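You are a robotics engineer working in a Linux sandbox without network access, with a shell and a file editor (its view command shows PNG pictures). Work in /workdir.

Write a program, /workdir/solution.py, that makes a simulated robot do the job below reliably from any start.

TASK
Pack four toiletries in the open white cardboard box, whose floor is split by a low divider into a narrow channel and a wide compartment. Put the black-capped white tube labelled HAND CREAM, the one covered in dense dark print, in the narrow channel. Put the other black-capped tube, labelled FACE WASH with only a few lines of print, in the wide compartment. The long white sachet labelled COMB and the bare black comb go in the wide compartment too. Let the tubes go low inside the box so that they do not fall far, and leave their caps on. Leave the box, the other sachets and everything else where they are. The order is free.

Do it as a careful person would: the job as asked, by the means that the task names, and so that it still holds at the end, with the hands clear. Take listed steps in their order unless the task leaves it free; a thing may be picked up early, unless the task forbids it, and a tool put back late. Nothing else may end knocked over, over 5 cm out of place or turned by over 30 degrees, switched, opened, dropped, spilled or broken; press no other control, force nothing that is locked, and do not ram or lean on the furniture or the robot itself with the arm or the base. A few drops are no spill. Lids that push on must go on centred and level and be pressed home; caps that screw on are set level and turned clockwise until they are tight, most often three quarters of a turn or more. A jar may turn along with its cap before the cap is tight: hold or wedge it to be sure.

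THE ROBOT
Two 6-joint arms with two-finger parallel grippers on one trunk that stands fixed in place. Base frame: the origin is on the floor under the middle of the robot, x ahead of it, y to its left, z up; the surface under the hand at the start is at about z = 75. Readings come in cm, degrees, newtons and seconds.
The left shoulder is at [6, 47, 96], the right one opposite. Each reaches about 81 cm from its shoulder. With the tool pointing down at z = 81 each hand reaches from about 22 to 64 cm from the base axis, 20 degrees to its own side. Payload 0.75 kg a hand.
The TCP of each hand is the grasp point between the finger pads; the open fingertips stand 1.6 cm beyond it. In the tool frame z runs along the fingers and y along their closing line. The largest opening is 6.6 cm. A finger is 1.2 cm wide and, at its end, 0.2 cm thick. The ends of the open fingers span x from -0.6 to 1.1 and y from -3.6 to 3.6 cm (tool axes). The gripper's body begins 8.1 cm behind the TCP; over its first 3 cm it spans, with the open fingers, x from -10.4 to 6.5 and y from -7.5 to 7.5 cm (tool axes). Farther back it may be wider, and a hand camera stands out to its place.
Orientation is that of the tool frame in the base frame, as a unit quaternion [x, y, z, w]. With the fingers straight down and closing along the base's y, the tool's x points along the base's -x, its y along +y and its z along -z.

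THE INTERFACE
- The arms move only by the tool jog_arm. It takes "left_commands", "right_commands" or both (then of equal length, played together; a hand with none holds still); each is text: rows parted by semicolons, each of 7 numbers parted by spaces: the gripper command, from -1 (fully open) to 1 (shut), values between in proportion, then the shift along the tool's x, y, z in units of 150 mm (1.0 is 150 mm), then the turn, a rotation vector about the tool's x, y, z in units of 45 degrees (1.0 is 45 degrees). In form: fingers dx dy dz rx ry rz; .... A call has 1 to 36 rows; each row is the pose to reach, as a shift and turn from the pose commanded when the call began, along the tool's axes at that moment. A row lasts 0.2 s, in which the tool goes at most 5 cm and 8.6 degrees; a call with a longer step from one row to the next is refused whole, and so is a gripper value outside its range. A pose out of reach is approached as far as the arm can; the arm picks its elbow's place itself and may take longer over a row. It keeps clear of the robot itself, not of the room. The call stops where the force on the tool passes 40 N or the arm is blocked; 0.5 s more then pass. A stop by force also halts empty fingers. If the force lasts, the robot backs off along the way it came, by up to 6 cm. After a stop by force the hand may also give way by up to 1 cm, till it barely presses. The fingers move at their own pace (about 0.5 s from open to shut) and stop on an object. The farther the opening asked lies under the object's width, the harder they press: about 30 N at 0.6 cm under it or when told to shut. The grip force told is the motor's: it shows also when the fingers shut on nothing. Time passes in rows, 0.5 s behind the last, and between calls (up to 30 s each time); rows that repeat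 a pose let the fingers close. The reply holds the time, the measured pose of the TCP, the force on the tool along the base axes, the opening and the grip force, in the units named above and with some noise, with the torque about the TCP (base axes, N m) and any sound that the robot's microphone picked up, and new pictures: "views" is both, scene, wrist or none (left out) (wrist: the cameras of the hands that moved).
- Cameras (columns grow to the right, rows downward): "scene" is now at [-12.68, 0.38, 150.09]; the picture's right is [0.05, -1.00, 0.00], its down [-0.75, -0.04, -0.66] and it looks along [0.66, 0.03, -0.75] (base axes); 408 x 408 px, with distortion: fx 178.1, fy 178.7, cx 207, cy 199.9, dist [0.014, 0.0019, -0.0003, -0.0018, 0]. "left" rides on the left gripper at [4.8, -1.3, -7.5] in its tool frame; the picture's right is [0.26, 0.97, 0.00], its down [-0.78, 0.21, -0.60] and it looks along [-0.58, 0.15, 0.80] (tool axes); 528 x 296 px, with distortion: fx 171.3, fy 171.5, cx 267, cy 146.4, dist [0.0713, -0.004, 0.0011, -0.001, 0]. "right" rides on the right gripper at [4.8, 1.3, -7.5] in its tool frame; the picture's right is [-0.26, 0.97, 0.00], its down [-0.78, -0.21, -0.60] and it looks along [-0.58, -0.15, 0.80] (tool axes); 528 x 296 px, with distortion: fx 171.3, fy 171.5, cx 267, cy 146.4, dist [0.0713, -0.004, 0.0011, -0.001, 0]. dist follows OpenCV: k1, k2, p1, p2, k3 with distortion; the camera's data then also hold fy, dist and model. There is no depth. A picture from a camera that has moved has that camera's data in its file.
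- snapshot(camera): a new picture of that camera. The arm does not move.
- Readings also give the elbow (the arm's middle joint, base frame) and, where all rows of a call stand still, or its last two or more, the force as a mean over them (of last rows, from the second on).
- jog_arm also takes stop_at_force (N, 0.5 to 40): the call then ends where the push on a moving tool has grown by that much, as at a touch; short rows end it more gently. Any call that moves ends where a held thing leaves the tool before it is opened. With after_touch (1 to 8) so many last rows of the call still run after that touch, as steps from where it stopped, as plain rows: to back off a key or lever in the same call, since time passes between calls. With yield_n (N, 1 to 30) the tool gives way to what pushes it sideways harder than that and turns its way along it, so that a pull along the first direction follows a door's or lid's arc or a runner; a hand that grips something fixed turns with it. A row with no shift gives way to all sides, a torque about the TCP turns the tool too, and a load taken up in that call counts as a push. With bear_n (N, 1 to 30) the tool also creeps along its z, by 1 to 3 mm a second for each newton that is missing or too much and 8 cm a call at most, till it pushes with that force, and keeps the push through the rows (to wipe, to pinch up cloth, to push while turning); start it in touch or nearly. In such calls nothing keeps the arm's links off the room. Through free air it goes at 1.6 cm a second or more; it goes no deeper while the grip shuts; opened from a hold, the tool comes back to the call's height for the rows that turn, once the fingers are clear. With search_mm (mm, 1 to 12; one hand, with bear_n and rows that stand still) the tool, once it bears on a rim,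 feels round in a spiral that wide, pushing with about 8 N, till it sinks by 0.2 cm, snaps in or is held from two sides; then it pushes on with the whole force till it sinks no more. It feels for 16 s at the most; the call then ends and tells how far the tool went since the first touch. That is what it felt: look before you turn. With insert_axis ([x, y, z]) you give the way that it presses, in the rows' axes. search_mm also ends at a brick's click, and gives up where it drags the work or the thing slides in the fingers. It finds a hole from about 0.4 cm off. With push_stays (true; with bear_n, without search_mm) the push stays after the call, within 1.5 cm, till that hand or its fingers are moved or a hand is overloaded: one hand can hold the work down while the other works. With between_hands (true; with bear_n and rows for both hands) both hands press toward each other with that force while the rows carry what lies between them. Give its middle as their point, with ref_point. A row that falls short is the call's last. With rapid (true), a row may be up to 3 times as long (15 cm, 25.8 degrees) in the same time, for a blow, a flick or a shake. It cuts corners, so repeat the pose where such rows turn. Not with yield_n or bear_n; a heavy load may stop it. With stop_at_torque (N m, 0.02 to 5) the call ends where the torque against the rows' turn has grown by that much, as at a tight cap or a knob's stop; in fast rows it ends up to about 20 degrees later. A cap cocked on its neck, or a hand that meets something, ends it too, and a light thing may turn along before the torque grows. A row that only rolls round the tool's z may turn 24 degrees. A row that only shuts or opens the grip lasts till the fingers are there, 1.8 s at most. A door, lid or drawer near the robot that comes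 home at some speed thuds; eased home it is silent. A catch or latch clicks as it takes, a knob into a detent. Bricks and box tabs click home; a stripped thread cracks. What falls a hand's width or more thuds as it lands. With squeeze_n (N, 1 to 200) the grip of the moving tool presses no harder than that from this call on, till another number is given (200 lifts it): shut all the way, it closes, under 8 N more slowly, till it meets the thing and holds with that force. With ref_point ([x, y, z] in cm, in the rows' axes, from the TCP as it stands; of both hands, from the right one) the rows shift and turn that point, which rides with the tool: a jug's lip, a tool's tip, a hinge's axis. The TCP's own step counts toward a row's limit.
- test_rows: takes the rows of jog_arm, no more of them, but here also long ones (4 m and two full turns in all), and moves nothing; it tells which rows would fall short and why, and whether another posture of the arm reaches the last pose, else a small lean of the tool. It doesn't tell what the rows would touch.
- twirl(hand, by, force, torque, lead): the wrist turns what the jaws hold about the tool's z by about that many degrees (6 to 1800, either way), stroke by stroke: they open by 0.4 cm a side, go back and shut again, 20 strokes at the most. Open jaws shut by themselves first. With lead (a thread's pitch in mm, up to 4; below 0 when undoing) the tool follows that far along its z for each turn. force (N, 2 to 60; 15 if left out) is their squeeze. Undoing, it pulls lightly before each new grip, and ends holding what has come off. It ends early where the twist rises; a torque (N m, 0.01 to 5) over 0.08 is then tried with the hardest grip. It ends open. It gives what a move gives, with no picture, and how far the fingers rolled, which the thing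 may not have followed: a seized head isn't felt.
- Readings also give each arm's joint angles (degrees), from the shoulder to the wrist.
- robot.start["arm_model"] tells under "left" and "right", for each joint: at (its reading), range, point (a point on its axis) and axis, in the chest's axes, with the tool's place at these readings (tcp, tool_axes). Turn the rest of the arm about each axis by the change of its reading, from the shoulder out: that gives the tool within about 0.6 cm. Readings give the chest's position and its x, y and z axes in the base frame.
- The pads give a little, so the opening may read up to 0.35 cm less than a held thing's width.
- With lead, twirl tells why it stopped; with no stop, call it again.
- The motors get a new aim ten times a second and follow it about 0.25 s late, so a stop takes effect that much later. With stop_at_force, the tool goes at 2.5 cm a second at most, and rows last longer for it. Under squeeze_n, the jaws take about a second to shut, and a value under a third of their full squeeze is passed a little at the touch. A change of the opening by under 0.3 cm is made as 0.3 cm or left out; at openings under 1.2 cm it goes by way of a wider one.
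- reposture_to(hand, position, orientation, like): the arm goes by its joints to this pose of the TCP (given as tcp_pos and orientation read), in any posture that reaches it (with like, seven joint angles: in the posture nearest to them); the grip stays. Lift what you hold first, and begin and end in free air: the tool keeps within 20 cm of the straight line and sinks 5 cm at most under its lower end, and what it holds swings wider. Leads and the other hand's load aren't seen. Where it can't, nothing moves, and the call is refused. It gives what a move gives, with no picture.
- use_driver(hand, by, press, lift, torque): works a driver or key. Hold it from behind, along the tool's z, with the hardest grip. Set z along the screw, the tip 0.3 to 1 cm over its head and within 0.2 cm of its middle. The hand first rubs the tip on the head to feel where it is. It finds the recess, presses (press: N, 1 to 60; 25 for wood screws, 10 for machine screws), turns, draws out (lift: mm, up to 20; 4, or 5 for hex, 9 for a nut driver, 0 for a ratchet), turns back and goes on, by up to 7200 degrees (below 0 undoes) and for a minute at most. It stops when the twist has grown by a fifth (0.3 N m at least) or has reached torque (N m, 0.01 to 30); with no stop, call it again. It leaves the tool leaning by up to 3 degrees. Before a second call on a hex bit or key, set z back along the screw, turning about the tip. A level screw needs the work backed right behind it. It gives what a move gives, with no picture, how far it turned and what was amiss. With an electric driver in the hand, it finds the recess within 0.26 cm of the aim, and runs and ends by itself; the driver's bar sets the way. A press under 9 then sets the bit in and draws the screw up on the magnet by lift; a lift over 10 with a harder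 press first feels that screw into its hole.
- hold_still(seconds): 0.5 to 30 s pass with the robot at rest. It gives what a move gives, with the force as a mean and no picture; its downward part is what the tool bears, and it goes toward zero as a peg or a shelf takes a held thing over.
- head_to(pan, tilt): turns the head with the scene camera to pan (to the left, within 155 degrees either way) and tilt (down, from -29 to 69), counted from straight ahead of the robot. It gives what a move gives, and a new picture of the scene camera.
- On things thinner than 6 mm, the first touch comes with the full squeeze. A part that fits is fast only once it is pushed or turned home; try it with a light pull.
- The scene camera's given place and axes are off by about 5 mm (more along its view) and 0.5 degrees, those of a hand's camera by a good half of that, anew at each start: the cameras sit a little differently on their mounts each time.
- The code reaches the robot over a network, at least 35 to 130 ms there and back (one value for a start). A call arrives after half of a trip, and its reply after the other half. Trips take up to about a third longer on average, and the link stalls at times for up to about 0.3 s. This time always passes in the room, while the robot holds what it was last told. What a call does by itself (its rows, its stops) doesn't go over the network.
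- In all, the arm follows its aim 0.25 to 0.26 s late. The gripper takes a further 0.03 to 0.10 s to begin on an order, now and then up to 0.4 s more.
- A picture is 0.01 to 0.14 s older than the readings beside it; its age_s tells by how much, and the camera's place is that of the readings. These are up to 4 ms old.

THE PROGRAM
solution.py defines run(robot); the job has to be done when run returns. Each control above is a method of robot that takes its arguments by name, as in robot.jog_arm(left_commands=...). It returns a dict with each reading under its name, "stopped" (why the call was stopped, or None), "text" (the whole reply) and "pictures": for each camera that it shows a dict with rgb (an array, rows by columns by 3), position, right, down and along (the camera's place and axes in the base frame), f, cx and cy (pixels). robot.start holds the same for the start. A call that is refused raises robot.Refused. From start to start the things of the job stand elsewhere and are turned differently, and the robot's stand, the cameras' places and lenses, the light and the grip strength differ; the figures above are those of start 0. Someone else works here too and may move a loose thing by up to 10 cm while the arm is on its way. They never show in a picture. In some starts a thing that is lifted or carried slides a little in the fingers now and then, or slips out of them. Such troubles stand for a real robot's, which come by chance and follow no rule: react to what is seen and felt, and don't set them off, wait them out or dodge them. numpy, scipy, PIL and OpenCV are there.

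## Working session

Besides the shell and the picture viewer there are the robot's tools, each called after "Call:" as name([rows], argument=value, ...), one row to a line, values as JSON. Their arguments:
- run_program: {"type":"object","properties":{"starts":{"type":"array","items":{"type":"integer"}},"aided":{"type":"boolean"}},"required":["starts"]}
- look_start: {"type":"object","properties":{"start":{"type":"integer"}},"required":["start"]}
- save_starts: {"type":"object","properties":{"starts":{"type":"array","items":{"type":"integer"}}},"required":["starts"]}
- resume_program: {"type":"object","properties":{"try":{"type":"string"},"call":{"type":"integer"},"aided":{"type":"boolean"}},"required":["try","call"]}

Start 0 reads:
time_s: 0.0
left_tcp_pos: [30.01, 18.92, 114.13]
left_orientation: [0.0, 1.0, 0.005, -0.003]
left_force: [-0.6, 0.9, -1.8]
left_ft_torque: [-0.07, -0.06, 0.02]
left_finger_gap: 6.61
left_grasp_force: 0.0
left_joint angles: [49.5, 4.9, 0.0, 68.3, -0.1, 107.6, 49.5]
left_elbow: [11.52, 40.6, 125.4]
right_tcp_pos: [27.09, -10.27, 108.4]
right_orientation: [0.0, 1.0, -0.006, -0.003]
right_force: [1.0, 0.2, 0.4]
right_ft_torque: [-0.01, 0.02, 0.02]
right_finger_gap: 6.61
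right_grasp_force: 0.1
right_joint angles: [60.1, 13.9, 0.0, 67.1, 0.1, 99.8, 60.1]
right_elbow: [12.49, -35.7, 123.7]
chest position: [0.01, -0.0, 96.0]
chest axes: [[1.0, 0.0, 0.0], [0.0, 1.0, 0.0], [0.0, 0.0, 1.0]]
head pan, tilt: [2.7, 49.0]
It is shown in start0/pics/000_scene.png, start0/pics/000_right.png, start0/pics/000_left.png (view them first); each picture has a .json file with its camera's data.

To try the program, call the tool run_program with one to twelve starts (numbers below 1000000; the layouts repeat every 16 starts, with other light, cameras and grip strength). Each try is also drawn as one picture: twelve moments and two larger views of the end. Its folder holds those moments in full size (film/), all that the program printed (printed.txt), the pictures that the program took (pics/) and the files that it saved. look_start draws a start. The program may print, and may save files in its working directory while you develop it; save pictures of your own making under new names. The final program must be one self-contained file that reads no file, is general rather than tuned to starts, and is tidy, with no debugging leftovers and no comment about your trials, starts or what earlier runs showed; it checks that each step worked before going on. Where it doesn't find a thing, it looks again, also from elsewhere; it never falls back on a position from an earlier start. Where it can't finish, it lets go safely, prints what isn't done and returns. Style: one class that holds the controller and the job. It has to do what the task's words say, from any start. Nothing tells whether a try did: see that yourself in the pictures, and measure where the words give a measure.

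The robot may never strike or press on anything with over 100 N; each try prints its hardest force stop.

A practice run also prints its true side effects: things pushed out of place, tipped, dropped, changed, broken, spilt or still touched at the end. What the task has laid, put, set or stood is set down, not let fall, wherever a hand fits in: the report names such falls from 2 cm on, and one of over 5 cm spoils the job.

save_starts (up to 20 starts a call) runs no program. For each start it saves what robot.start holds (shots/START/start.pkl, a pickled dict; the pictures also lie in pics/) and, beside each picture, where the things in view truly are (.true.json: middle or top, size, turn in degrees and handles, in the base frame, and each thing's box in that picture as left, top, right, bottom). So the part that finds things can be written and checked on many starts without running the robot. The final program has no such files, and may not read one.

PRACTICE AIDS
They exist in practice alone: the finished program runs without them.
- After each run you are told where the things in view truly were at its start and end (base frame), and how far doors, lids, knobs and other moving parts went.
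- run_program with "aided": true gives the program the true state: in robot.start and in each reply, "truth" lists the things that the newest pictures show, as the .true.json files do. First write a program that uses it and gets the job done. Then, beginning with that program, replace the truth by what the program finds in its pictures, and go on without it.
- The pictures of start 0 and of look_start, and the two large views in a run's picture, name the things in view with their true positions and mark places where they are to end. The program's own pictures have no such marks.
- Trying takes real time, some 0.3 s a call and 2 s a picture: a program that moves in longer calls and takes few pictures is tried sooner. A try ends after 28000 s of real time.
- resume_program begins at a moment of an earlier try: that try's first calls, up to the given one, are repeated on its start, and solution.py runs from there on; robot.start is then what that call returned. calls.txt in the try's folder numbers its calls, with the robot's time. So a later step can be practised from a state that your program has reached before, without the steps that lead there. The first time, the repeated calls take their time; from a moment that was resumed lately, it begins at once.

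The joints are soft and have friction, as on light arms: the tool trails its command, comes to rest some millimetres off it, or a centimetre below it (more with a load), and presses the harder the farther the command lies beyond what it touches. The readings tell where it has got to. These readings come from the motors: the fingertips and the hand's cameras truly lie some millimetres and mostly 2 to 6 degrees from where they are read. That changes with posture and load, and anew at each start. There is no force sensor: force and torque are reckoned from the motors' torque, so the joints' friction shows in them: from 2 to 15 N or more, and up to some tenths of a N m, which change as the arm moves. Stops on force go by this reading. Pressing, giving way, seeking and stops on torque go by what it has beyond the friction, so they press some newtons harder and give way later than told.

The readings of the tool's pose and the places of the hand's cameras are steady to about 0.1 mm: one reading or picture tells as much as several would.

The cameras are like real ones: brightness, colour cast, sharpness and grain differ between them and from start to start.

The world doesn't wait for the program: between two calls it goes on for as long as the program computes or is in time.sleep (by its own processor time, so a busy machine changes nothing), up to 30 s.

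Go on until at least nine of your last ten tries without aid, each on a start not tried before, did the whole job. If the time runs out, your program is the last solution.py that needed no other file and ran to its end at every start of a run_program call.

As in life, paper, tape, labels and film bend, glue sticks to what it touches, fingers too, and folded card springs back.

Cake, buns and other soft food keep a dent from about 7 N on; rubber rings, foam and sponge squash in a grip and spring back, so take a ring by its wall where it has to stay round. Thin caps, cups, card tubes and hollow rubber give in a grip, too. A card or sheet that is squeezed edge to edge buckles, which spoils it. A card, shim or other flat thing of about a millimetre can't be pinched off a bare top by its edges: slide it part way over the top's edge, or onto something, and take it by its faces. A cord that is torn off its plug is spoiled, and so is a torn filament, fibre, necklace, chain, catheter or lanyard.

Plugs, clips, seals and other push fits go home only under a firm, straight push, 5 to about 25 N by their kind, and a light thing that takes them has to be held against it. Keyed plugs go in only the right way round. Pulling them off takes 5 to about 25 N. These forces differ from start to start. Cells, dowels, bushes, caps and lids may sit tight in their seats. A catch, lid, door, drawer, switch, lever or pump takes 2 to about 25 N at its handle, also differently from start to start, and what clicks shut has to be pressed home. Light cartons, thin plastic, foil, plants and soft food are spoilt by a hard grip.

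```bash
cd /workdir; ls -laR . | head -50; cat start0/pics/*.json; nproc; free -g; python3 -c "import cv2, scipy, numpy; print(cv2.__version__, scipy.__version__, numpy.__version__)"; pip list 2>/dev/null
```

```text
.:
total 16
drwxr-xr-x  4 agent agent 4096 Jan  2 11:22 .
drwxr-xr-x 22 root  root  4096 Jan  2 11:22 ..
drwxr-xr-x  2 agent agent 4096 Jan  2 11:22 pics
drwxr-xr-x  3 agent agent 4096 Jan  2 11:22 start0

./pics:
total 8
drwxr-xr-x 2 agent agent 4096 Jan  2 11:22 .
drwxr-xr-x 4 agent agent 4096 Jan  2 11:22 ..

./start0:
total 12
drwxr-xr-x 3 agent agent 4096 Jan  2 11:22 .
drwxr-xr-x 4 agent agent 4096 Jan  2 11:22 ..
drwxr-xr-x 2 agent agent 4096 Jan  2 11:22 pics

./start0/pics:
total 700
drwxr-xr-x 2 agent agent   4096 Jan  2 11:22 .
drwxr-xr-x 3 agent agent   4096 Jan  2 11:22 ..
-rw-r--r-- 1 agent agent    272 Jan  1  1970 000_left.json
-rw-r--r-- 1 agent agent 200880 Jan  1  1970 000_left.png
-rw-r--r-- 1 agent agent    271 Jan  1  1970 000_right.json
-rw-r--r-- 1 agent agent 241256 Jan  1  1970 000_right.png
-rw-r--r-- 1 agent agent    273 Jan  1  1970 000_scene.json
-rw-r--r-- 1 agent agent 249124 Jan  1  1970 000_scene.png
{"position": [25.18, 17.59, 121.59], "right": [-0.2571, 0.9663, 0.0111], "down": [0.7787, 0.2004, 0.5945], "along": [0.5723, 0.1615, -0.804], "f": 171.3, "cx": 267.0, "cy": 146.4, "fy": 171.5, "dist": [0.0713, -0.004, 0.0011, -0.001, 0], "model": "radial", "age_s": 0.047}{"position": [22.11, -8.83, 115.87], "right": [0.255, 0.9669, -0.013], "down": [0.7791, -0.1975, 0.595], "along": [0.5726, -0.1618, -0.8036], "f": 171.3, "cx": 267.0, "cy": 146.4, "fy": 171.5, "dist": [0.0713, -0.004, 0.0011, -0.001, 0], "model": "radial", "age_s": 0.03}{"position": [-12.68, 0.38, 150.09], "right": [0.0473, -0.9989, 0.0], "down": [-0.7533, -0.0356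, -0.6567], "along": [0.6559, 0.031, -0.7542], "f": 178.1, "cx": 207.0, "cy": 199.9, "fy": 178.7, "dist": [0.014, 0.0019, -0.0003, -0.0018, 0], "model": "radial", "age_s": 0.028}2
               total        used        free      shared  buff/cache   available
Mem:               3           0           3           0           0           3
Swap:              0           0           0
4.12.0 1.16.1 2.3.5
```

View /workdir/start0/pics/000_scene.png

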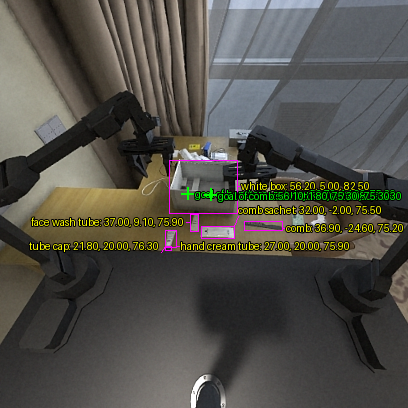

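View /workdir/start0/pics/000_right.png

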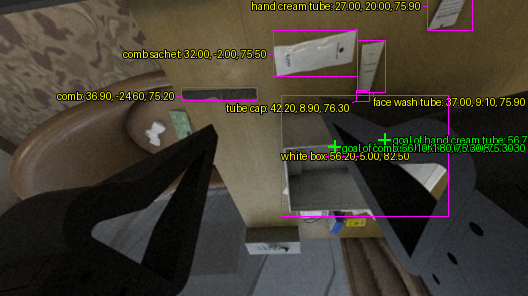

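View /workdir/start0/pics/000_left.png

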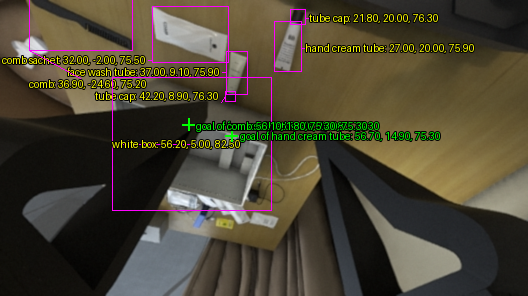

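Call:
save_starts(starts=[0,1,2,3,4,5,6,7,8,9,10,11,12,13,14,15])

```text
shots/0: start.pkl, pics/000_scene.true.json, pics/000_right.true.json, pics/000_left.true.json
shots/1: start.pkl, pics/000_scene.true.json, pics/000_right.true.json, pics/000_left.true.json
shots/2: start.pkl, pics/000_scene.true.json, pics/000_right.true.json, pics/000_left.true.json
shots/3: start.pkl, pics/000_scene.true.json, pics/000_right.true.json, pics/000_left.true.json
shots/4: start.pkl, pics/000_scene.true.json, pics/000_right.true.json, pics/000_left.true.json
shots/5: start.pkl, pics/000_scene.true.json, pics/000_right.true.json, pics/000_left.true.json
shots/6: start.pkl, pics/000_scene.true.json, pics/000_right.true.json, pics/000_left.true.json
shots/7: start.pkl, pics/000_scene.true.json, pics/000_right.true.json, pics/000_left.true.json
shots/8: start.pkl, pics/000_scene.true.json, pics/000_right.true.json, pics/000_left.true.json
shots/9: start.pkl, pics/000_scene.true.json, pics/000_right.true.json, pics/000_left.true.json
shots/10: start.pkl, pics/000_scene.true.json, pics/000_right.true.json, pics/000_left.true.json
shots/11: start.pkl, pics/000_scene.true.json, pics/000_right.true.json, pics/000_left.true.json
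shots/12: start.pkl, pics/000_scene.true.json, pics/000_right.true.json, pics/000_left.true.json
shots/13: start.pkl, pics/000_scene.true.json, pics/000_right.true.json, pics/000_left.true.json
shots/14: start.pkl, pics/000_scene.true.json, pics/000_right.true.json, pics/000_left.true.json
shots/15: start.pkl, pics/000_scene.true.json, pics/000_right.true.json, pics/000_left.true.json
```

```bash
cd /workdir; ls shots/0 shots/0/pics; cat shots/0/pics/000_scene.true.json; echo; python3 -c "
import pickle
d=pickle.load(open('shots/0/start.pkl','rb'))
for k,v in d.items():
    if k=='pictures':
        for c,p in v.items(): print(c,{a:(b if a!='rgb' else b.shape) for a,b in p.items()})
    else: print(k,repr(v))
"; python3 --version; python3 -c "import torch" ; python3 -c "import sklearn"; python3 -c "import skimage"; python3 -c "import matplotlib"; which gcc
```

```text
shots/0:
pics
start.pkl

shots/0/pics:
000_left.json
000_left.png
000_left.true.json
000_right.json
000_right.png
000_right.true.json
000_scene.json
000_scene.png
000_scene.true.json
{"time_s": 0.0, "things": [{"name": "hand cream tube", "centre": [27.0, 20.0, 75.9], "size": [3.9, 2.3, 10.1], "yaw": -90.0, "tilt": 86, "foot_top_z": [74.4, 77.4], "box": [165, 230, 176, 247]}, {"name": "narrow box compartment", "top": [56.7, 14.9, 75.3], "size": [3.5, 22.2], "yaw": -93.0}, {"name": "face wash tube", "centre": [37.0, 9.1, 75.9], "size": [3.9, 2.3, 10.1], "yaw": -92.0, "tilt": 86, "foot_top_z": [74.4, 77.4], "box": [190, 214, 198, 231]}, {"name": "wide box compartment", "top": [56.1, 1.8, 75.3], "size": [14.4, 22.2], "yaw": -93.0}, {"name": "comb sachet", "centre": [32.0, -2.0, 75.5], "size": [5.6, 16.0, 1.0], "yaw": 0.0, "tilt": 0, "foot_top_z": [75.0, 75.9], "box": [201, 226, 234, 238]}, {"name": "comb", "centre":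 [36.9, -24.6, 75.2], "size": [2.6, 18.2, 0.4], "yaw": -7.0, "tilt": 0, "foot_top_z": [75.0, 75.4], "box": [244, 221, 282, 230]}, {"name": "tube cap", "centre": [21.8, 20.0, 76.3], "size": [2.4, 2.4, 1.8], "yaw": -90.0, "tilt": 86, "foot_top_z": [75.0, 77.5], "box": [165, 246, 171, 250]}, {"name": "tube cap", "centre": [42.2, 8.9, 76.3], "size": [2.4, 2.4, 1.8], "yaw": -92.0, "tilt": 86, "foot_top_z": [75.0, 77.5]}, {"name": "white box", "centre": [56.2, 5.0, 82.5], "size": [31.4, 23.4, 15.0], "yaw": -93.0, "tilt": 0, "foot_top_z": [75.0, 90.0], "box": [169, 160, 237, 213]}]}
stopped None
text 'time_s: 0.0\nleft_tcp_pos: [30.01, 18.92, 114.13]\nleft_orientation: [0.0, 1.0, 0.005, -0.003]\nleft_force: [-0.6, 0.9, -1.8]\nleft_ft_torque: [-0.07, -0.06, 0.02]\nleft_finger_gap: 6.61\nleft_grasp_force: 0.0\nleft_joint angles: [49.5, 4.9, 0.0, 68.3, -0.1, 107.6, 49.5]\nleft_elbow: [11.52, 40.6, 125.4]\nright_tcp_pos: [27.09, -10.27, 108.4]\nright_orientation: [0.0, 1.0, -0.006, -0.003]\nright_force: [1.0, 0.2, 0.4]\nright_ft_torque: [-0.01, 0.02, 0.02]\nright_finger_gap: 6.61\nright_grasp_force: 0.1\nright_joint angles: [60.1, 13.9, 0.0, 67.1, 0.1, 99.8, 60.1]\nright_elbow: [12.49, -35.7, 123.7]\nchest position: [0.01, -0.0, 96.0]\nchest axes: [[1.0, 0.0, 0.0], [0.0, 1.0, 0.0], [0.0, 0.0, 1.0]]\nhead pan, tilt: [2.7, 49.0]'
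time_s 0.0
left_tcp_pos [30.01, 18.92, 114.13]
left_orientation [0.0, 1.0, 0.005, -0.003]
left_force [-0.6, 0.9, -1.8]
left_ft_torque [-0.07, -0.06, 0.02]
left_finger_gap 6.61
left_grasp_force 0.0
left_joint angles [49.5, 4.9, 0.0, 68.3, -0.1, 107.6, 49.5]
left_elbow [11.52, 40.6, 125.4]
right_tcp_pos [27.09, -10.27, 108.4]
right_orientation [0.0, 1.0, -0.006, -0.003]
right_force [1.0, 0.2, 0.4]
right_ft_torque [-0.01, 0.02, 0.02]
right_finger_gap 6.61
right_grasp_force 0.1
right_joint angles [60.1, 13.9, 0.0, 67.1, 0.1, 99.8, 60.1]
right_elbow [12.49, -35.7, 123.7]
chest position [0.01, -0.0, 96.0]
chest axes [[1.0, 0.0, 0.0], [0.0, 1.0, 0.0], [0.0, 0.0, 1.0]]
head pan, tilt [2.7, 49.0]
scene {'position': array([-12.68,   0.38, 150.09]), 'right': array([ 0.0473, -0.9989,  0.    ]), 'down': array([-0.7533, -0.0356, -0.6567]), 'along': array([ 0.6559,  0.031 , -0.7542]), 'f': 178.1, 'cx': 207.0, 'cy': 199.9, 'fy': 178.7, 'dist': array([ 0.014 ,  0.0019, -0.0003, -0.0018,  0.    ]), 'model': 'radial', 'age_s': 0.028, 'rgb': (408, 408, 3)}
right {'position': array([ 22.11,  -8.83, 115.87]), 'right': array([ 0.255 ,  0.9669, -0.013 ]), 'down': array([ 0.7791, -0.1975,  0.595 ]), 'along': array([ 0.5726, -0.1618, -0.8036]), 'f': 171.3, 'cx': 267.0, 'cy': 146.4, 'fy': 171.5, 'dist': array([ 0.0713, -0.004 ,  0.0011, -0.001 ,  0.    ]), 'model': 'radial', 'age_s': 0.03, 'rgb': (296, 528, 3)}
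left {'position': array([ 25.18,  17.59, 121.59]), 'right': array([-0.2571,  0.9663,  0.0111]), 'down': array([0.7787, 0.2004, 0.5945]), 'along': array([ 0.5723,  0.1615, -0.804 ]), 'f': 171.3, 'cx': 267.0, 'cy': 146.4, 'fy': 171.5, 'dist': array([ 0.0713, -0.004 ,  0.0011, -0.001 ,  0.    ]), 'model': 'radial', 'age_s': 0.047, 'rgb': (296, 528, 3)}
arm_model {'left': {'at': [49.5, 4.85, 0.0, 68.28, -0.06, 107.63, 49.46], 'range': [[-175.0, 175.0], [-104.0, 70.0], [0.0, 0.0], [2.0, 178.0], [-175.0, 175.0], [-105.0, 126.0], [-175.0, 175.0]], 'point': [[6.0, 47.0, -4.8], [6.0, 47.0, 0.0], [6.0, 47.0, 0.0], [11.5, 40.56, 29.39], [23.93, 26.0, 35.19], [30.14, 18.73, 38.1], [30.06, 18.84, 27.62]], 'axis': [[0.0, 0.0, -1.0], [0.7604, 0.6494, 0.0], [0.0, 0.0, 0.0], [0.7604, 0.6494, 0.0], [-0.6214, 0.7277, -0.2903], [0.7603, 0.6496, 0.001], [0.0078, -0.0107, 0.9999]], 'slides': [False, False, False, False, False, False, False], 'tcp': [30.0, 18.94, 18.12], 'tool_axes': [[-1.0, -0.0003, 0.007], [-0.0003, 0.9999, 0.0107], [-0.007, 0.0107, -0.9999]]}, 'right': {'at': [60.12, 13.94, 0.0, 67.06, 0.05, 99.79, 60.1], 'range': [[-175.0, 175.0], [-104.0, 70.0], [0.0, 0.0], [2.0, 178.0], [-175.0, 175.0], [-105.0, 126.0], [-175.0, 175.0]], 'point': [[6.0, -47.0, -4.81], [6.0, -47.0, 0.0], [6.0, -47.0, 0.0], [12.48, -35.72, 27.68], [22.32, -18.59, 30.81], [27.24, -10.03, 32.37], [27.16, -10.15, 21.9]], 'axis': [[0.0, 0.0, 1.0], [-0.8671, 0.4981, 0.0], [0.0, 0.0, 0.0], [-0.8671, 0.4981, 0.0], [0.492, 0.8564, 0.1564], [-0.8672, 0.498, 0.0009], [-0.0077, -0.0115, -0.9999]], 'slides': [False, False, False, False, False, False, False], 'tcp': [27.09, -10.26, 12.4], 'tool_axes': [[-1.0, 0.0002, 0.0069], [0.0002, 0.9999, -0.0115], [-0.0069, -0.0115, -0.9999]]}}
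Python 3.13.15Traceback (most recent call last):
  File "<string>", line 1, in <module>
    import torch
ModuleNotFoundError: No module named 'torch'
Traceback (most recent call last):
  File "<string>", line 1, in <module>
    import sklearn
ModuleNotFoundError: No module named 'sklearn'
Traceback (most recent call last):
  File "<string>", line 1, in <module>
    import skimage
ModuleNotFoundError: No module named 'skimage'
Traceback (most recent call last):
  File "<string>", line 1, in <module>
    import matplotlib
ModuleNotFoundError: No module named 'matplotlib'
which: no gcc in (/usr/local/sbin:/usr/local/bin:/usr/sbin:/usr/bin:/sbin:/bin)
```

```bash
cd /workdir; python3 -c "
import pickle,json,numpy as np,cv2
ims=[]
for s in range(16):
    d=pickle.load(open(f'shots/{s}/start.pkl','rb'))
    t=json.load(open(f'shots/{s}/pics/000_scene.true.json'))
    print('==',s,d['left_tcp_pos'],d['right_tcp_pos'],d['head pan, tilt'],d['pictures']['scene']['position'],d['pictures']['scene']['f'], d['chest position'])
    for th in t['things']:
        if th['name']!='tube cap': print('   ',th['name'],th.get('centre',th.get('top')),th['size'],th['yaw'],th.get('tilt'))
    im=d['pictures']['scene']['rgb'][120:290,110:310]
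    ims.append(cv2.resize(im,None,fx=2.4,fy=2.4,interpolation=cv2.INTER_CUBIC))
m=np.vstack([np.hstack(ims[i*4:i*4+4]) for i in range(4)])
cv2.imwrite('pics/m.png',m[:,:,::-1])
"
```

```text
== 0 [30.01, 18.92, 114.13] [27.09, -10.27, 108.4] [2.7, 49.0] [-12.68   0.38 150.09] 178.1 [0.01, -0.0, 96.0]
    hand cream tube [27.0, 20.0, 75.9] [3.9, 2.3, 10.1] -90.0 86
    narrow box compartment [56.7, 14.9, 75.3] [3.5, 22.2] -93.0 None
    face wash tube [37.0, 9.1, 75.9] [3.9, 2.3, 10.1] -92.0 86
    wide box compartment [56.1, 1.8, 75.3] [14.4, 22.2] -93.0 None
    comb sachet [32.0, -2.0, 75.5] [5.6, 16.0, 1.0] 0.0 0
    comb [36.9, -24.6, 75.2] [2.6, 18.2, 0.4] -7.0 0
    white box [56.2, 5.0, 82.5] [31.4, 23.4, 15.0] -93.0 0
== 1 [38.7, 28.5, 108.52] [28.56, -4.98, 108.32] [15.0, 46.7] [-12.74   2.13 150.41] 185.2 [-0.01, -0.01, 96.0]
    hand cream tube [27.0, 25.0, 75.9] [3.9, 2.3, 10.1] -90.0 86
    narrow box compartment [56.7, 19.9, 75.3] [3.5, 22.2] -93.0 None
    face wash tube [37.0, 14.1, 75.9] [3.9, 2.3, 10.1] -92.0 86
    wide box compartment [56.1, 6.8, 75.3] [14.4, 22.2] -93.0 None
    comb sachet [32.0, 3.0, 75.5] [5.6, 16.0, 1.0] 0.0 0
    comb [33.1, -12.7, 75.2] [2.6, 18.2, 0.4] 73.0 0
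    white box [56.2, 10.0, 82.5] [31.4, 23.4, 15.0] -93.0 0Traceback (most recent call last):
  File "<string>", line 9, in <module>
    if th['name']!='tube cap': print('   ',th['name'],th.get('centre',th.get('top')),th['size'],th['yaw'],th.get('tilt'))
                                                                                     ~~^^^^^^^^
KeyError: 'size'
```

View /workdir/pics/m.png

```text
The path /workdir/pics/m.png does not exist. Please provide a valid path.
```

```bash
cd /workdir; python3 -c "
import pickle,json,numpy as np,cv2
ims=[]
for s in range(16):
    d=pickle.load(open(f'shots/{s}/start.pkl','rb'))
    t=json.load(open(f'shots/{s}/pics/000_scene.true.json'))
    print('==',s,d['left_tcp_pos'],d['right_tcp_pos'],d['head pan, tilt'],d['pictures']['scene']['position'],d['pictures']['scene']['f'])
    for th in t['things']:
        if 'size' not in th: print('   ??',th); continue
        if th['name']!='tube cap' and 'compart' not in th['name']: print('   ',th['name'],th.get('centre',th.get('top')),th['yaw'],th.get('tilt'), th['size'] if 'box' in th['name'] else '')
    im=d['pictures']['scene']['rgb'][120:290,110:310]
    ims.append(cv2.resize(im,None,fx=2.4,fy=2.4,interpolation=cv2.INTER_CUBIC))
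m=np.vstack([np.hstack(ims[i*4:i*4+4]) for i in range(4)])
cv2.imwrite('pics/m.png',m[:,:,::-1])
"
```

```text
== 0 [30.01, 18.92, 114.13] [27.09, -10.27, 108.4] [2.7, 49.0] [-12.68   0.38 150.09] 178.1
    hand cream tube [27.0, 20.0, 75.9] -90.0 86 
    face wash tube [37.0, 9.1, 75.9] -92.0 86 
    comb sachet [32.0, -2.0, 75.5] 0.0 0 
    comb [36.9, -24.6, 75.2] -7.0 0 
    white box [56.2, 5.0, 82.5] -93.0 0 [31.4, 23.4, 15.0]
== 1 [38.7, 28.5, 108.52] [28.56, -4.98, 108.32] [15.0, 46.7] [-12.74   2.13 150.41] 185.2
    hand cream tube [27.0, 25.0, 75.9] -90.0 86 
    face wash tube [37.0, 14.1, 75.9] -92.0 86 
    comb sachet [32.0, 3.0, 75.5] 0.0 0 
    comb [33.1, -12.7, 75.2] 73.0 0 
    white box [56.2, 10.0, 82.5] -93.0 0 [31.4, 23.4, 15.0]
   ?? {'name': 'thick USB cable', 'centre': [67.0, 31.6, 75.9], 'corners': [[79.1, 20.5, 78.0], [58.8, 46.8, 75.2], [54.3, 44.0, 75.2], [72.0, 14.2, 75.3]], 'top_z': 78.9, 'box': [164, 180, 195, 195]}
== 2 [30.6, 17.87, 108.52] [27.78, -8.49, 108.41] [-1.7, 42.7] [-12.13  -0.25 151.  ] 172.4
    hand cream tube [32.0, 25.0, 75.9] -90.0 86 
    face wash tube [42.0, 14.1, 75.9] -92.0 86 
    comb sachet [37.0, 3.0, 75.5] 0.0 0 
    comb [49.1, -19.7, 75.2] 71.0 0 
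    white box [61.3, 10.0, 82.5] -93.0 0 [31.4, 23.4, 15.0]
== 3 [27.29, 10.0, 108.37] [27.04, -10.58, 108.43] [-1.7, 55.5] [-13.34  -0.22 149.21] 172.1
    hand cream tube [32.0, 15.0, 75.9] -90.0 86 
    face wash tube [42.0, 4.1, 75.9] -92.0 86 
    comb sachet [37.0, -7.0, 75.5] 0.0 0 
    comb [44.4, -28.0, 75.2] -113.0 0 
== 4 [34.27, 24.01, 108.54] [28.79, -3.65, 108.31] [-4.3, 50.5] [-12.84  -0.58 149.87] 199.7
    hand cream tube [27.0, 25.0, 75.9] -90.0 86 
    face wash tube [37.0, 14.1, 75.9] -92.0 86 
    comb sachet [32.0, 3.0, 75.5] 0.0 0 
    comb [31.6, -20.7, 75.2] 69.0 0 
    white box [56.3, 10.0, 82.5] -93.0 0 [31.4, 23.4, 15.0]
== 5 [26.87, 10.95, 108.47] [28.07, -7.45, 111.65] [5.6, 41.6] [-12.08   0.85 151.16] 171.0
    hand cream tube [32.0, 20.0, 75.9] -90.0 86 
    face wash tube [42.0, 9.1, 75.9] -92.0 86 
    comb sachet [37.0, -2.0, 75.5] 0.0 0 
    comb [38.7, -24.7, 75.2] -54.0 0 
== 6 [27.68, 8.69, 108.44] [31.41, -16.38, 108.5] [-17.9, 51.8] [-13.33  -2.39 149.7 ] 210.8
    hand cream tube [27.0, 10.0, 75.9] -90.0 86 
    face wash tube [37.0, -0.9, 75.9] -92.0 86 
    comb sachet [32.0, -12.0, 75.5] 0.0 0 
    comb [41.4, -27.5, 75.2] 108.0 0 
    white box [56.2, -5.0, 82.5] -93.0 0 [31.4, 23.4, 15.0]
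== 7 [26.2, 12.59, 108.46] [28.17, -6.73, 108.43] [-4.7, 59.2] [-13.78  -0.58 148.74] 159.5
    hand cream tube [27.0, 20.0, 75.9] -90.0 86 
    face wash tube [37.0, 9.1, 75.9] -92.0 86 
    comb sachet [32.0, -2.0, 75.5] 0.0 0 
    comb [37.0, -18.7, 75.2] 59.0 0 
    white box [56.2, 5.0, 82.5] -93.0 0 [31.4, 23.4, 15.0]
== 8 [29.92, 19.03, 108.47] [28.76, -4.21, 108.41] [10.9, 48.1] [-12.74   1.53 150.22] 209.4
    hand cream tube [27.0, 25.0, 75.9] -90.0 86 
    face wash tube [37.0, 14.1, 75.9] -92.0 86 
    comb sachet [32.0, 3.0, 75.5] 0.0 0 
    comb [43.9, -14.4, 75.2] -109.0 0 
    white box [56.2, 10.0, 82.5] -93.0 0 [31.4, 23.4, 15.0]
== 9 [27.5, 9.4, 108.48] [30.65, -17.75, 108.57] [-6.2, 51.0] [-12.92  -0.85 149.8 ] 184.4
    hand cream tube [27.0, 15.0, 75.9] -90.0 86 
    face wash tube [37.0, 4.1, 75.9] -92.0 86 
    comb sachet [32.0, -7.0, 75.5] 0.0 0 
    comb [39.1, -29.4, 75.2] 29.0 0 
    white box [56.2, 0.0, 82.5] -93.0 0 [31.4, 23.4, 15.0]
== 10 [26.54, 11.93, 108.55] [30.99, -17.25, 108.45] [-1.2, 51.5] [-12.92  -0.16 149.74] 193.6
    hand cream tube [27.0, 15.0, 75.9] -90.0 86 
    face wash tube [37.0, 4.1, 75.9] -92.0 86 
    comb sachet [32.0, -7.0, 75.5] 0.0 0 
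    comb [31.1, -26.8, 75.2] -40.0 0 
    white box [56.2, 0.0, 82.5] -93.0 0 [31.4, 23.4, 15.0]
== 11 [39.59, 36.83, 108.6] [28.25, -6.65, 108.45] [-3.8, 45.8] [-12.41  -0.55 150.53] 181.6
    hand cream tube [27.0, 25.0, 75.9] -90.0 86 
    face wash tube [37.0, 14.1, 75.9] -92.0 86 
    comb sachet [32.0, 3.0, 75.5] 0.0 0 
    comb [38.7, -4.0, 75.2] 8.0 0 
   ?? {'name': 'thick USB cable', 'centre': [67.0, 31.6, 75.9], 'corners': [[79.1, 20.5, 78.0], [58.8, 46.8, 75.2], [54.3, 44.0, 75.2], [72.0, 14.2, 75.3]], 'top_z': 78.9, 'box': [110, 193, 142, 214]}
    white box [56.2, 10.0, 82.5] -93.0 0 [31.4, 23.4, 15.0]
== 12 [33.06, 25.6, 112.13] [28.77, -3.64, 108.3] [-4.1, 47.9] [-12.6   -0.58 150.23] 165.1
    hand cream tube [37.0, 30.0, 75.9] -90.0 86 
    face wash tube [47.0, 19.1, 75.9] -92.0 86 
    comb sachet [42.0, 8.0, 75.5] 0.0 0 
    comb [45.3, -14.4, 75.2] 170.0 0 
== 13 [29.93, 18.97, 114.32] [28.27, -6.33, 108.35] [-1.3, 46.5] [-12.45  -0.19 150.43] 182.0
    hand cream tube [27.0, 25.0, 75.9] -90.0 86 
    face wash tube [37.0, 14.1, 75.9] -92.0 86 
    comb sachet [32.0, 3.0, 75.5] 0.0 0 
    comb [42.1, -20.3, 75.2] 121.0 0 
    white box [56.2, 10.0, 82.5] -93.0 0 [31.4, 23.4, 15.0]
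== 14 [34.48, 23.77, 108.52] [28.88, -2.88, 108.35] [-0.1, 40.6] [-1.1970e+01 -2.0000e-02  1.5131e+02] 173.3
    hand cream tube [32.0, 30.0, 75.9] -90.0 86 
    face wash tube [42.0, 19.1, 75.9] -92.0 86 
    comb sachet [37.0, 8.0, 75.5] 0.0 0 
    comb [47.2, -14.2, 75.2] -12.0 0 
    white box [61.3, 15.0, 82.5] -93.0 0 [31.4, 23.4, 15.0]
== 15 [33.98, 24.41, 108.59] [28.53, -5.36, 108.32] [7.9, 55.8] [-13.44   1.01 149.17] 169.6
    hand cream tube [27.0, 25.0, 75.9] -90.0 86 
    face wash tube [37.0, 14.1, 75.9] -92.0 86 
    comb sachet [32.0, 3.0, 75.5] 0.0 0 
    comb [32.0, -18.1, 75.2] 133.0 0 
    white box [56.2, 10.0, 82.5] -93.0 0 [31.4, 23.4, 15.0]
```

View /workdir/pics/m.png

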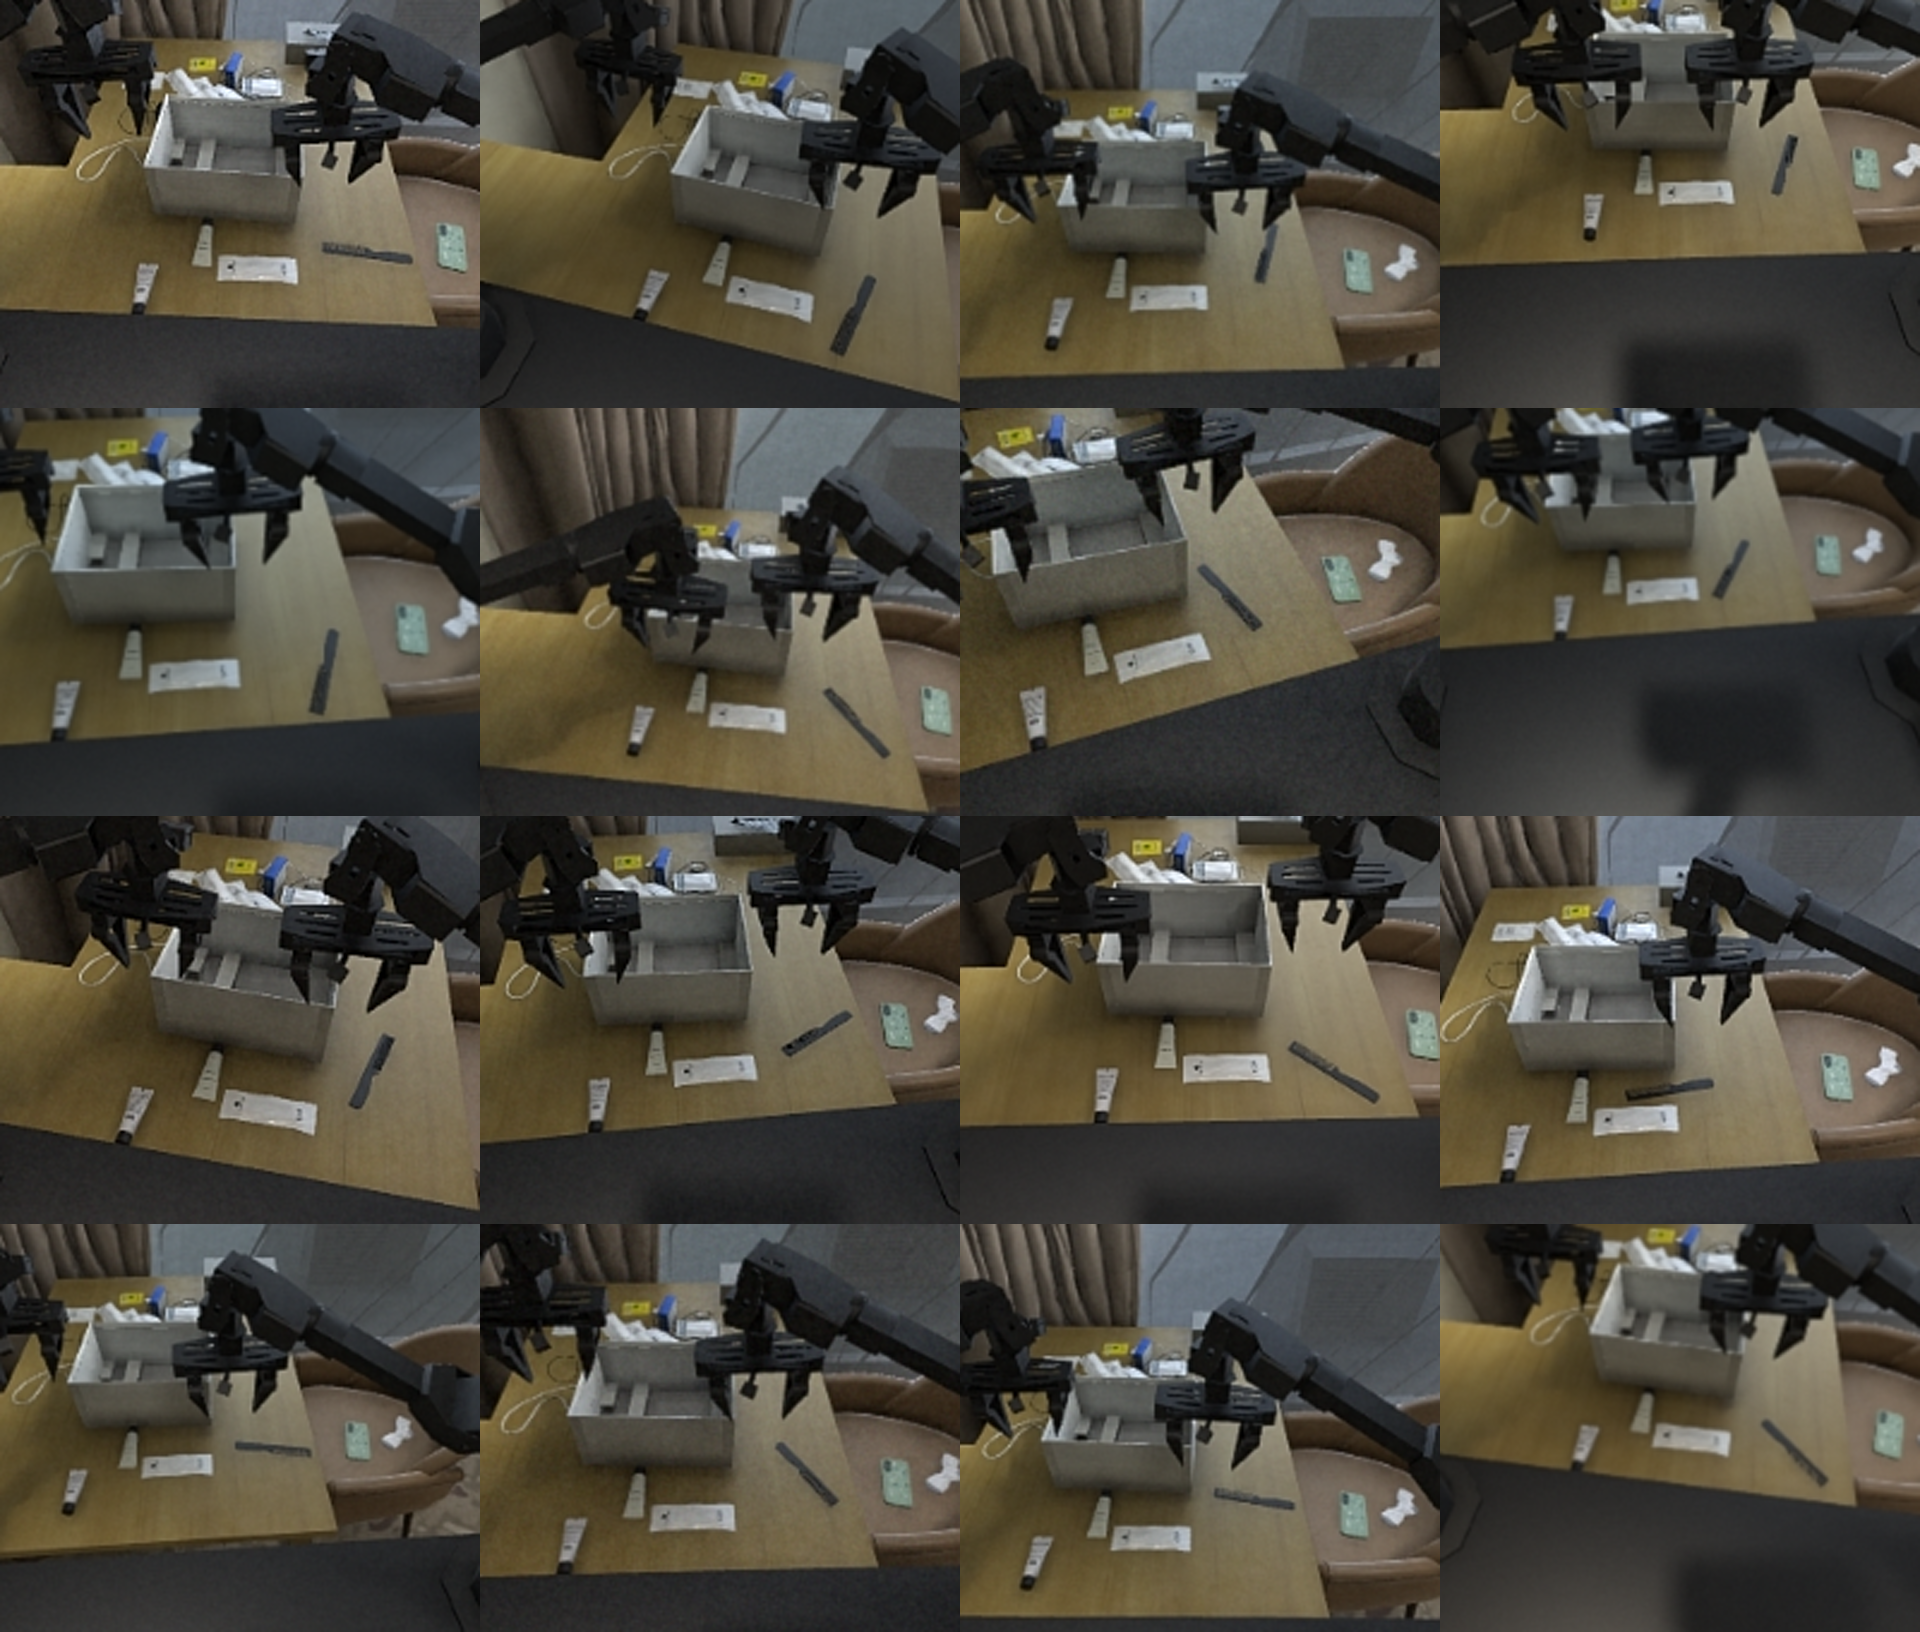

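```bash
cd /workdir; python3 -c "
import pickle,json,numpy as np,cv2
ims=[]
for s in [1,4,11,13]:
    d=pickle.load(open(f'shots/{s}/start.pkl','rb'))
    ims.append(np.hstack([cv2.resize(d['pictures'][c]['rgb'],None,fx=1.8,fy=1.8,interpolation=cv2.INTER_CUBIC) for c in ['left','right']]))
cv2.imwrite('pics/m.png',np.vstack(ims)[:,:,::-1])
names={}
for s in range(16):
  for c in ['left','right','scene']:
    t=json.load(open(f'shots/{s}/pics/000_{c}.true.json'))
    for th in t['things']:
        names.setdefault(th['name'],(s,th))
for n,v in names.items(): print(n,v)
"
```

```text
hand cream tube (0, {'name': 'hand cream tube', 'centre': [27.0, 20.0, 75.9], 'size': [3.9, 2.3, 10.1], 'yaw': -90.0, 'tilt': 86, 'foot_top_z': [74.4, 77.4], 'box': [274, 21, 301, 71]})
narrow box compartment (0, {'name': 'narrow box compartment', 'top': [56.7, 14.9, 75.3], 'size': [3.5, 22.2], 'yaw': -93.0})
face wash tube (0, {'name': 'face wash tube', 'centre': [37.0, 9.1, 75.9], 'size': [3.9, 2.3, 10.1], 'yaw': -92.0, 'tilt': 86, 'foot_top_z': [74.4, 77.4], 'box': [226, 51, 247, 94]})
wide box compartment (0, {'name': 'wide box compartment', 'top': [56.1, 1.8, 75.3], 'size': [14.4, 22.2], 'yaw': -93.0})
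comb sachet (0, {'name': 'comb sachet', 'centre': [32.0, -2.0, 75.5], 'size': [5.6, 16.0, 1.0], 'yaw': 0.0, 'tilt': 0, 'foot_top_z': [75.0, 75.9], 'box': [152, 6, 228, 62]})
comb (0, {'name': 'comb', 'centre': [36.9, -24.6, 75.2], 'size': [2.6, 18.2, 0.4], 'yaw': -7.0, 'tilt': 0, 'foot_top_z': [75.0, 75.4], 'box': [29, -8, 132, 50]})
tube cap (0, {'name': 'tube cap', 'centre': [21.8, 20.0, 76.3], 'size': [2.4, 2.4, 1.8], 'yaw': -90.0, 'tilt': 86, 'foot_top_z': [75.0, 77.5], 'box': [290, 9, 305, 24]})
white box (0, {'name': 'white box', 'centre': [56.2, 5.0, 82.5], 'size': [31.4, 23.4, 15.0], 'yaw': -93.0, 'tilt': 0, 'foot_top_z': [75.0, 90.0], 'box': [112, 77, 271, 210]})
thick USB cable (1, {'name': 'thick USB cable', 'centre': [67.0, 31.6, 75.9], 'corners': [[79.1, 20.5, 78.0], [58.8, 46.8, 75.2], [54.3, 44.0, 75.2], [72.0, 14.2, 75.3]], 'top_z': 78.9, 'box': [227, 123, 315, 180]})
```

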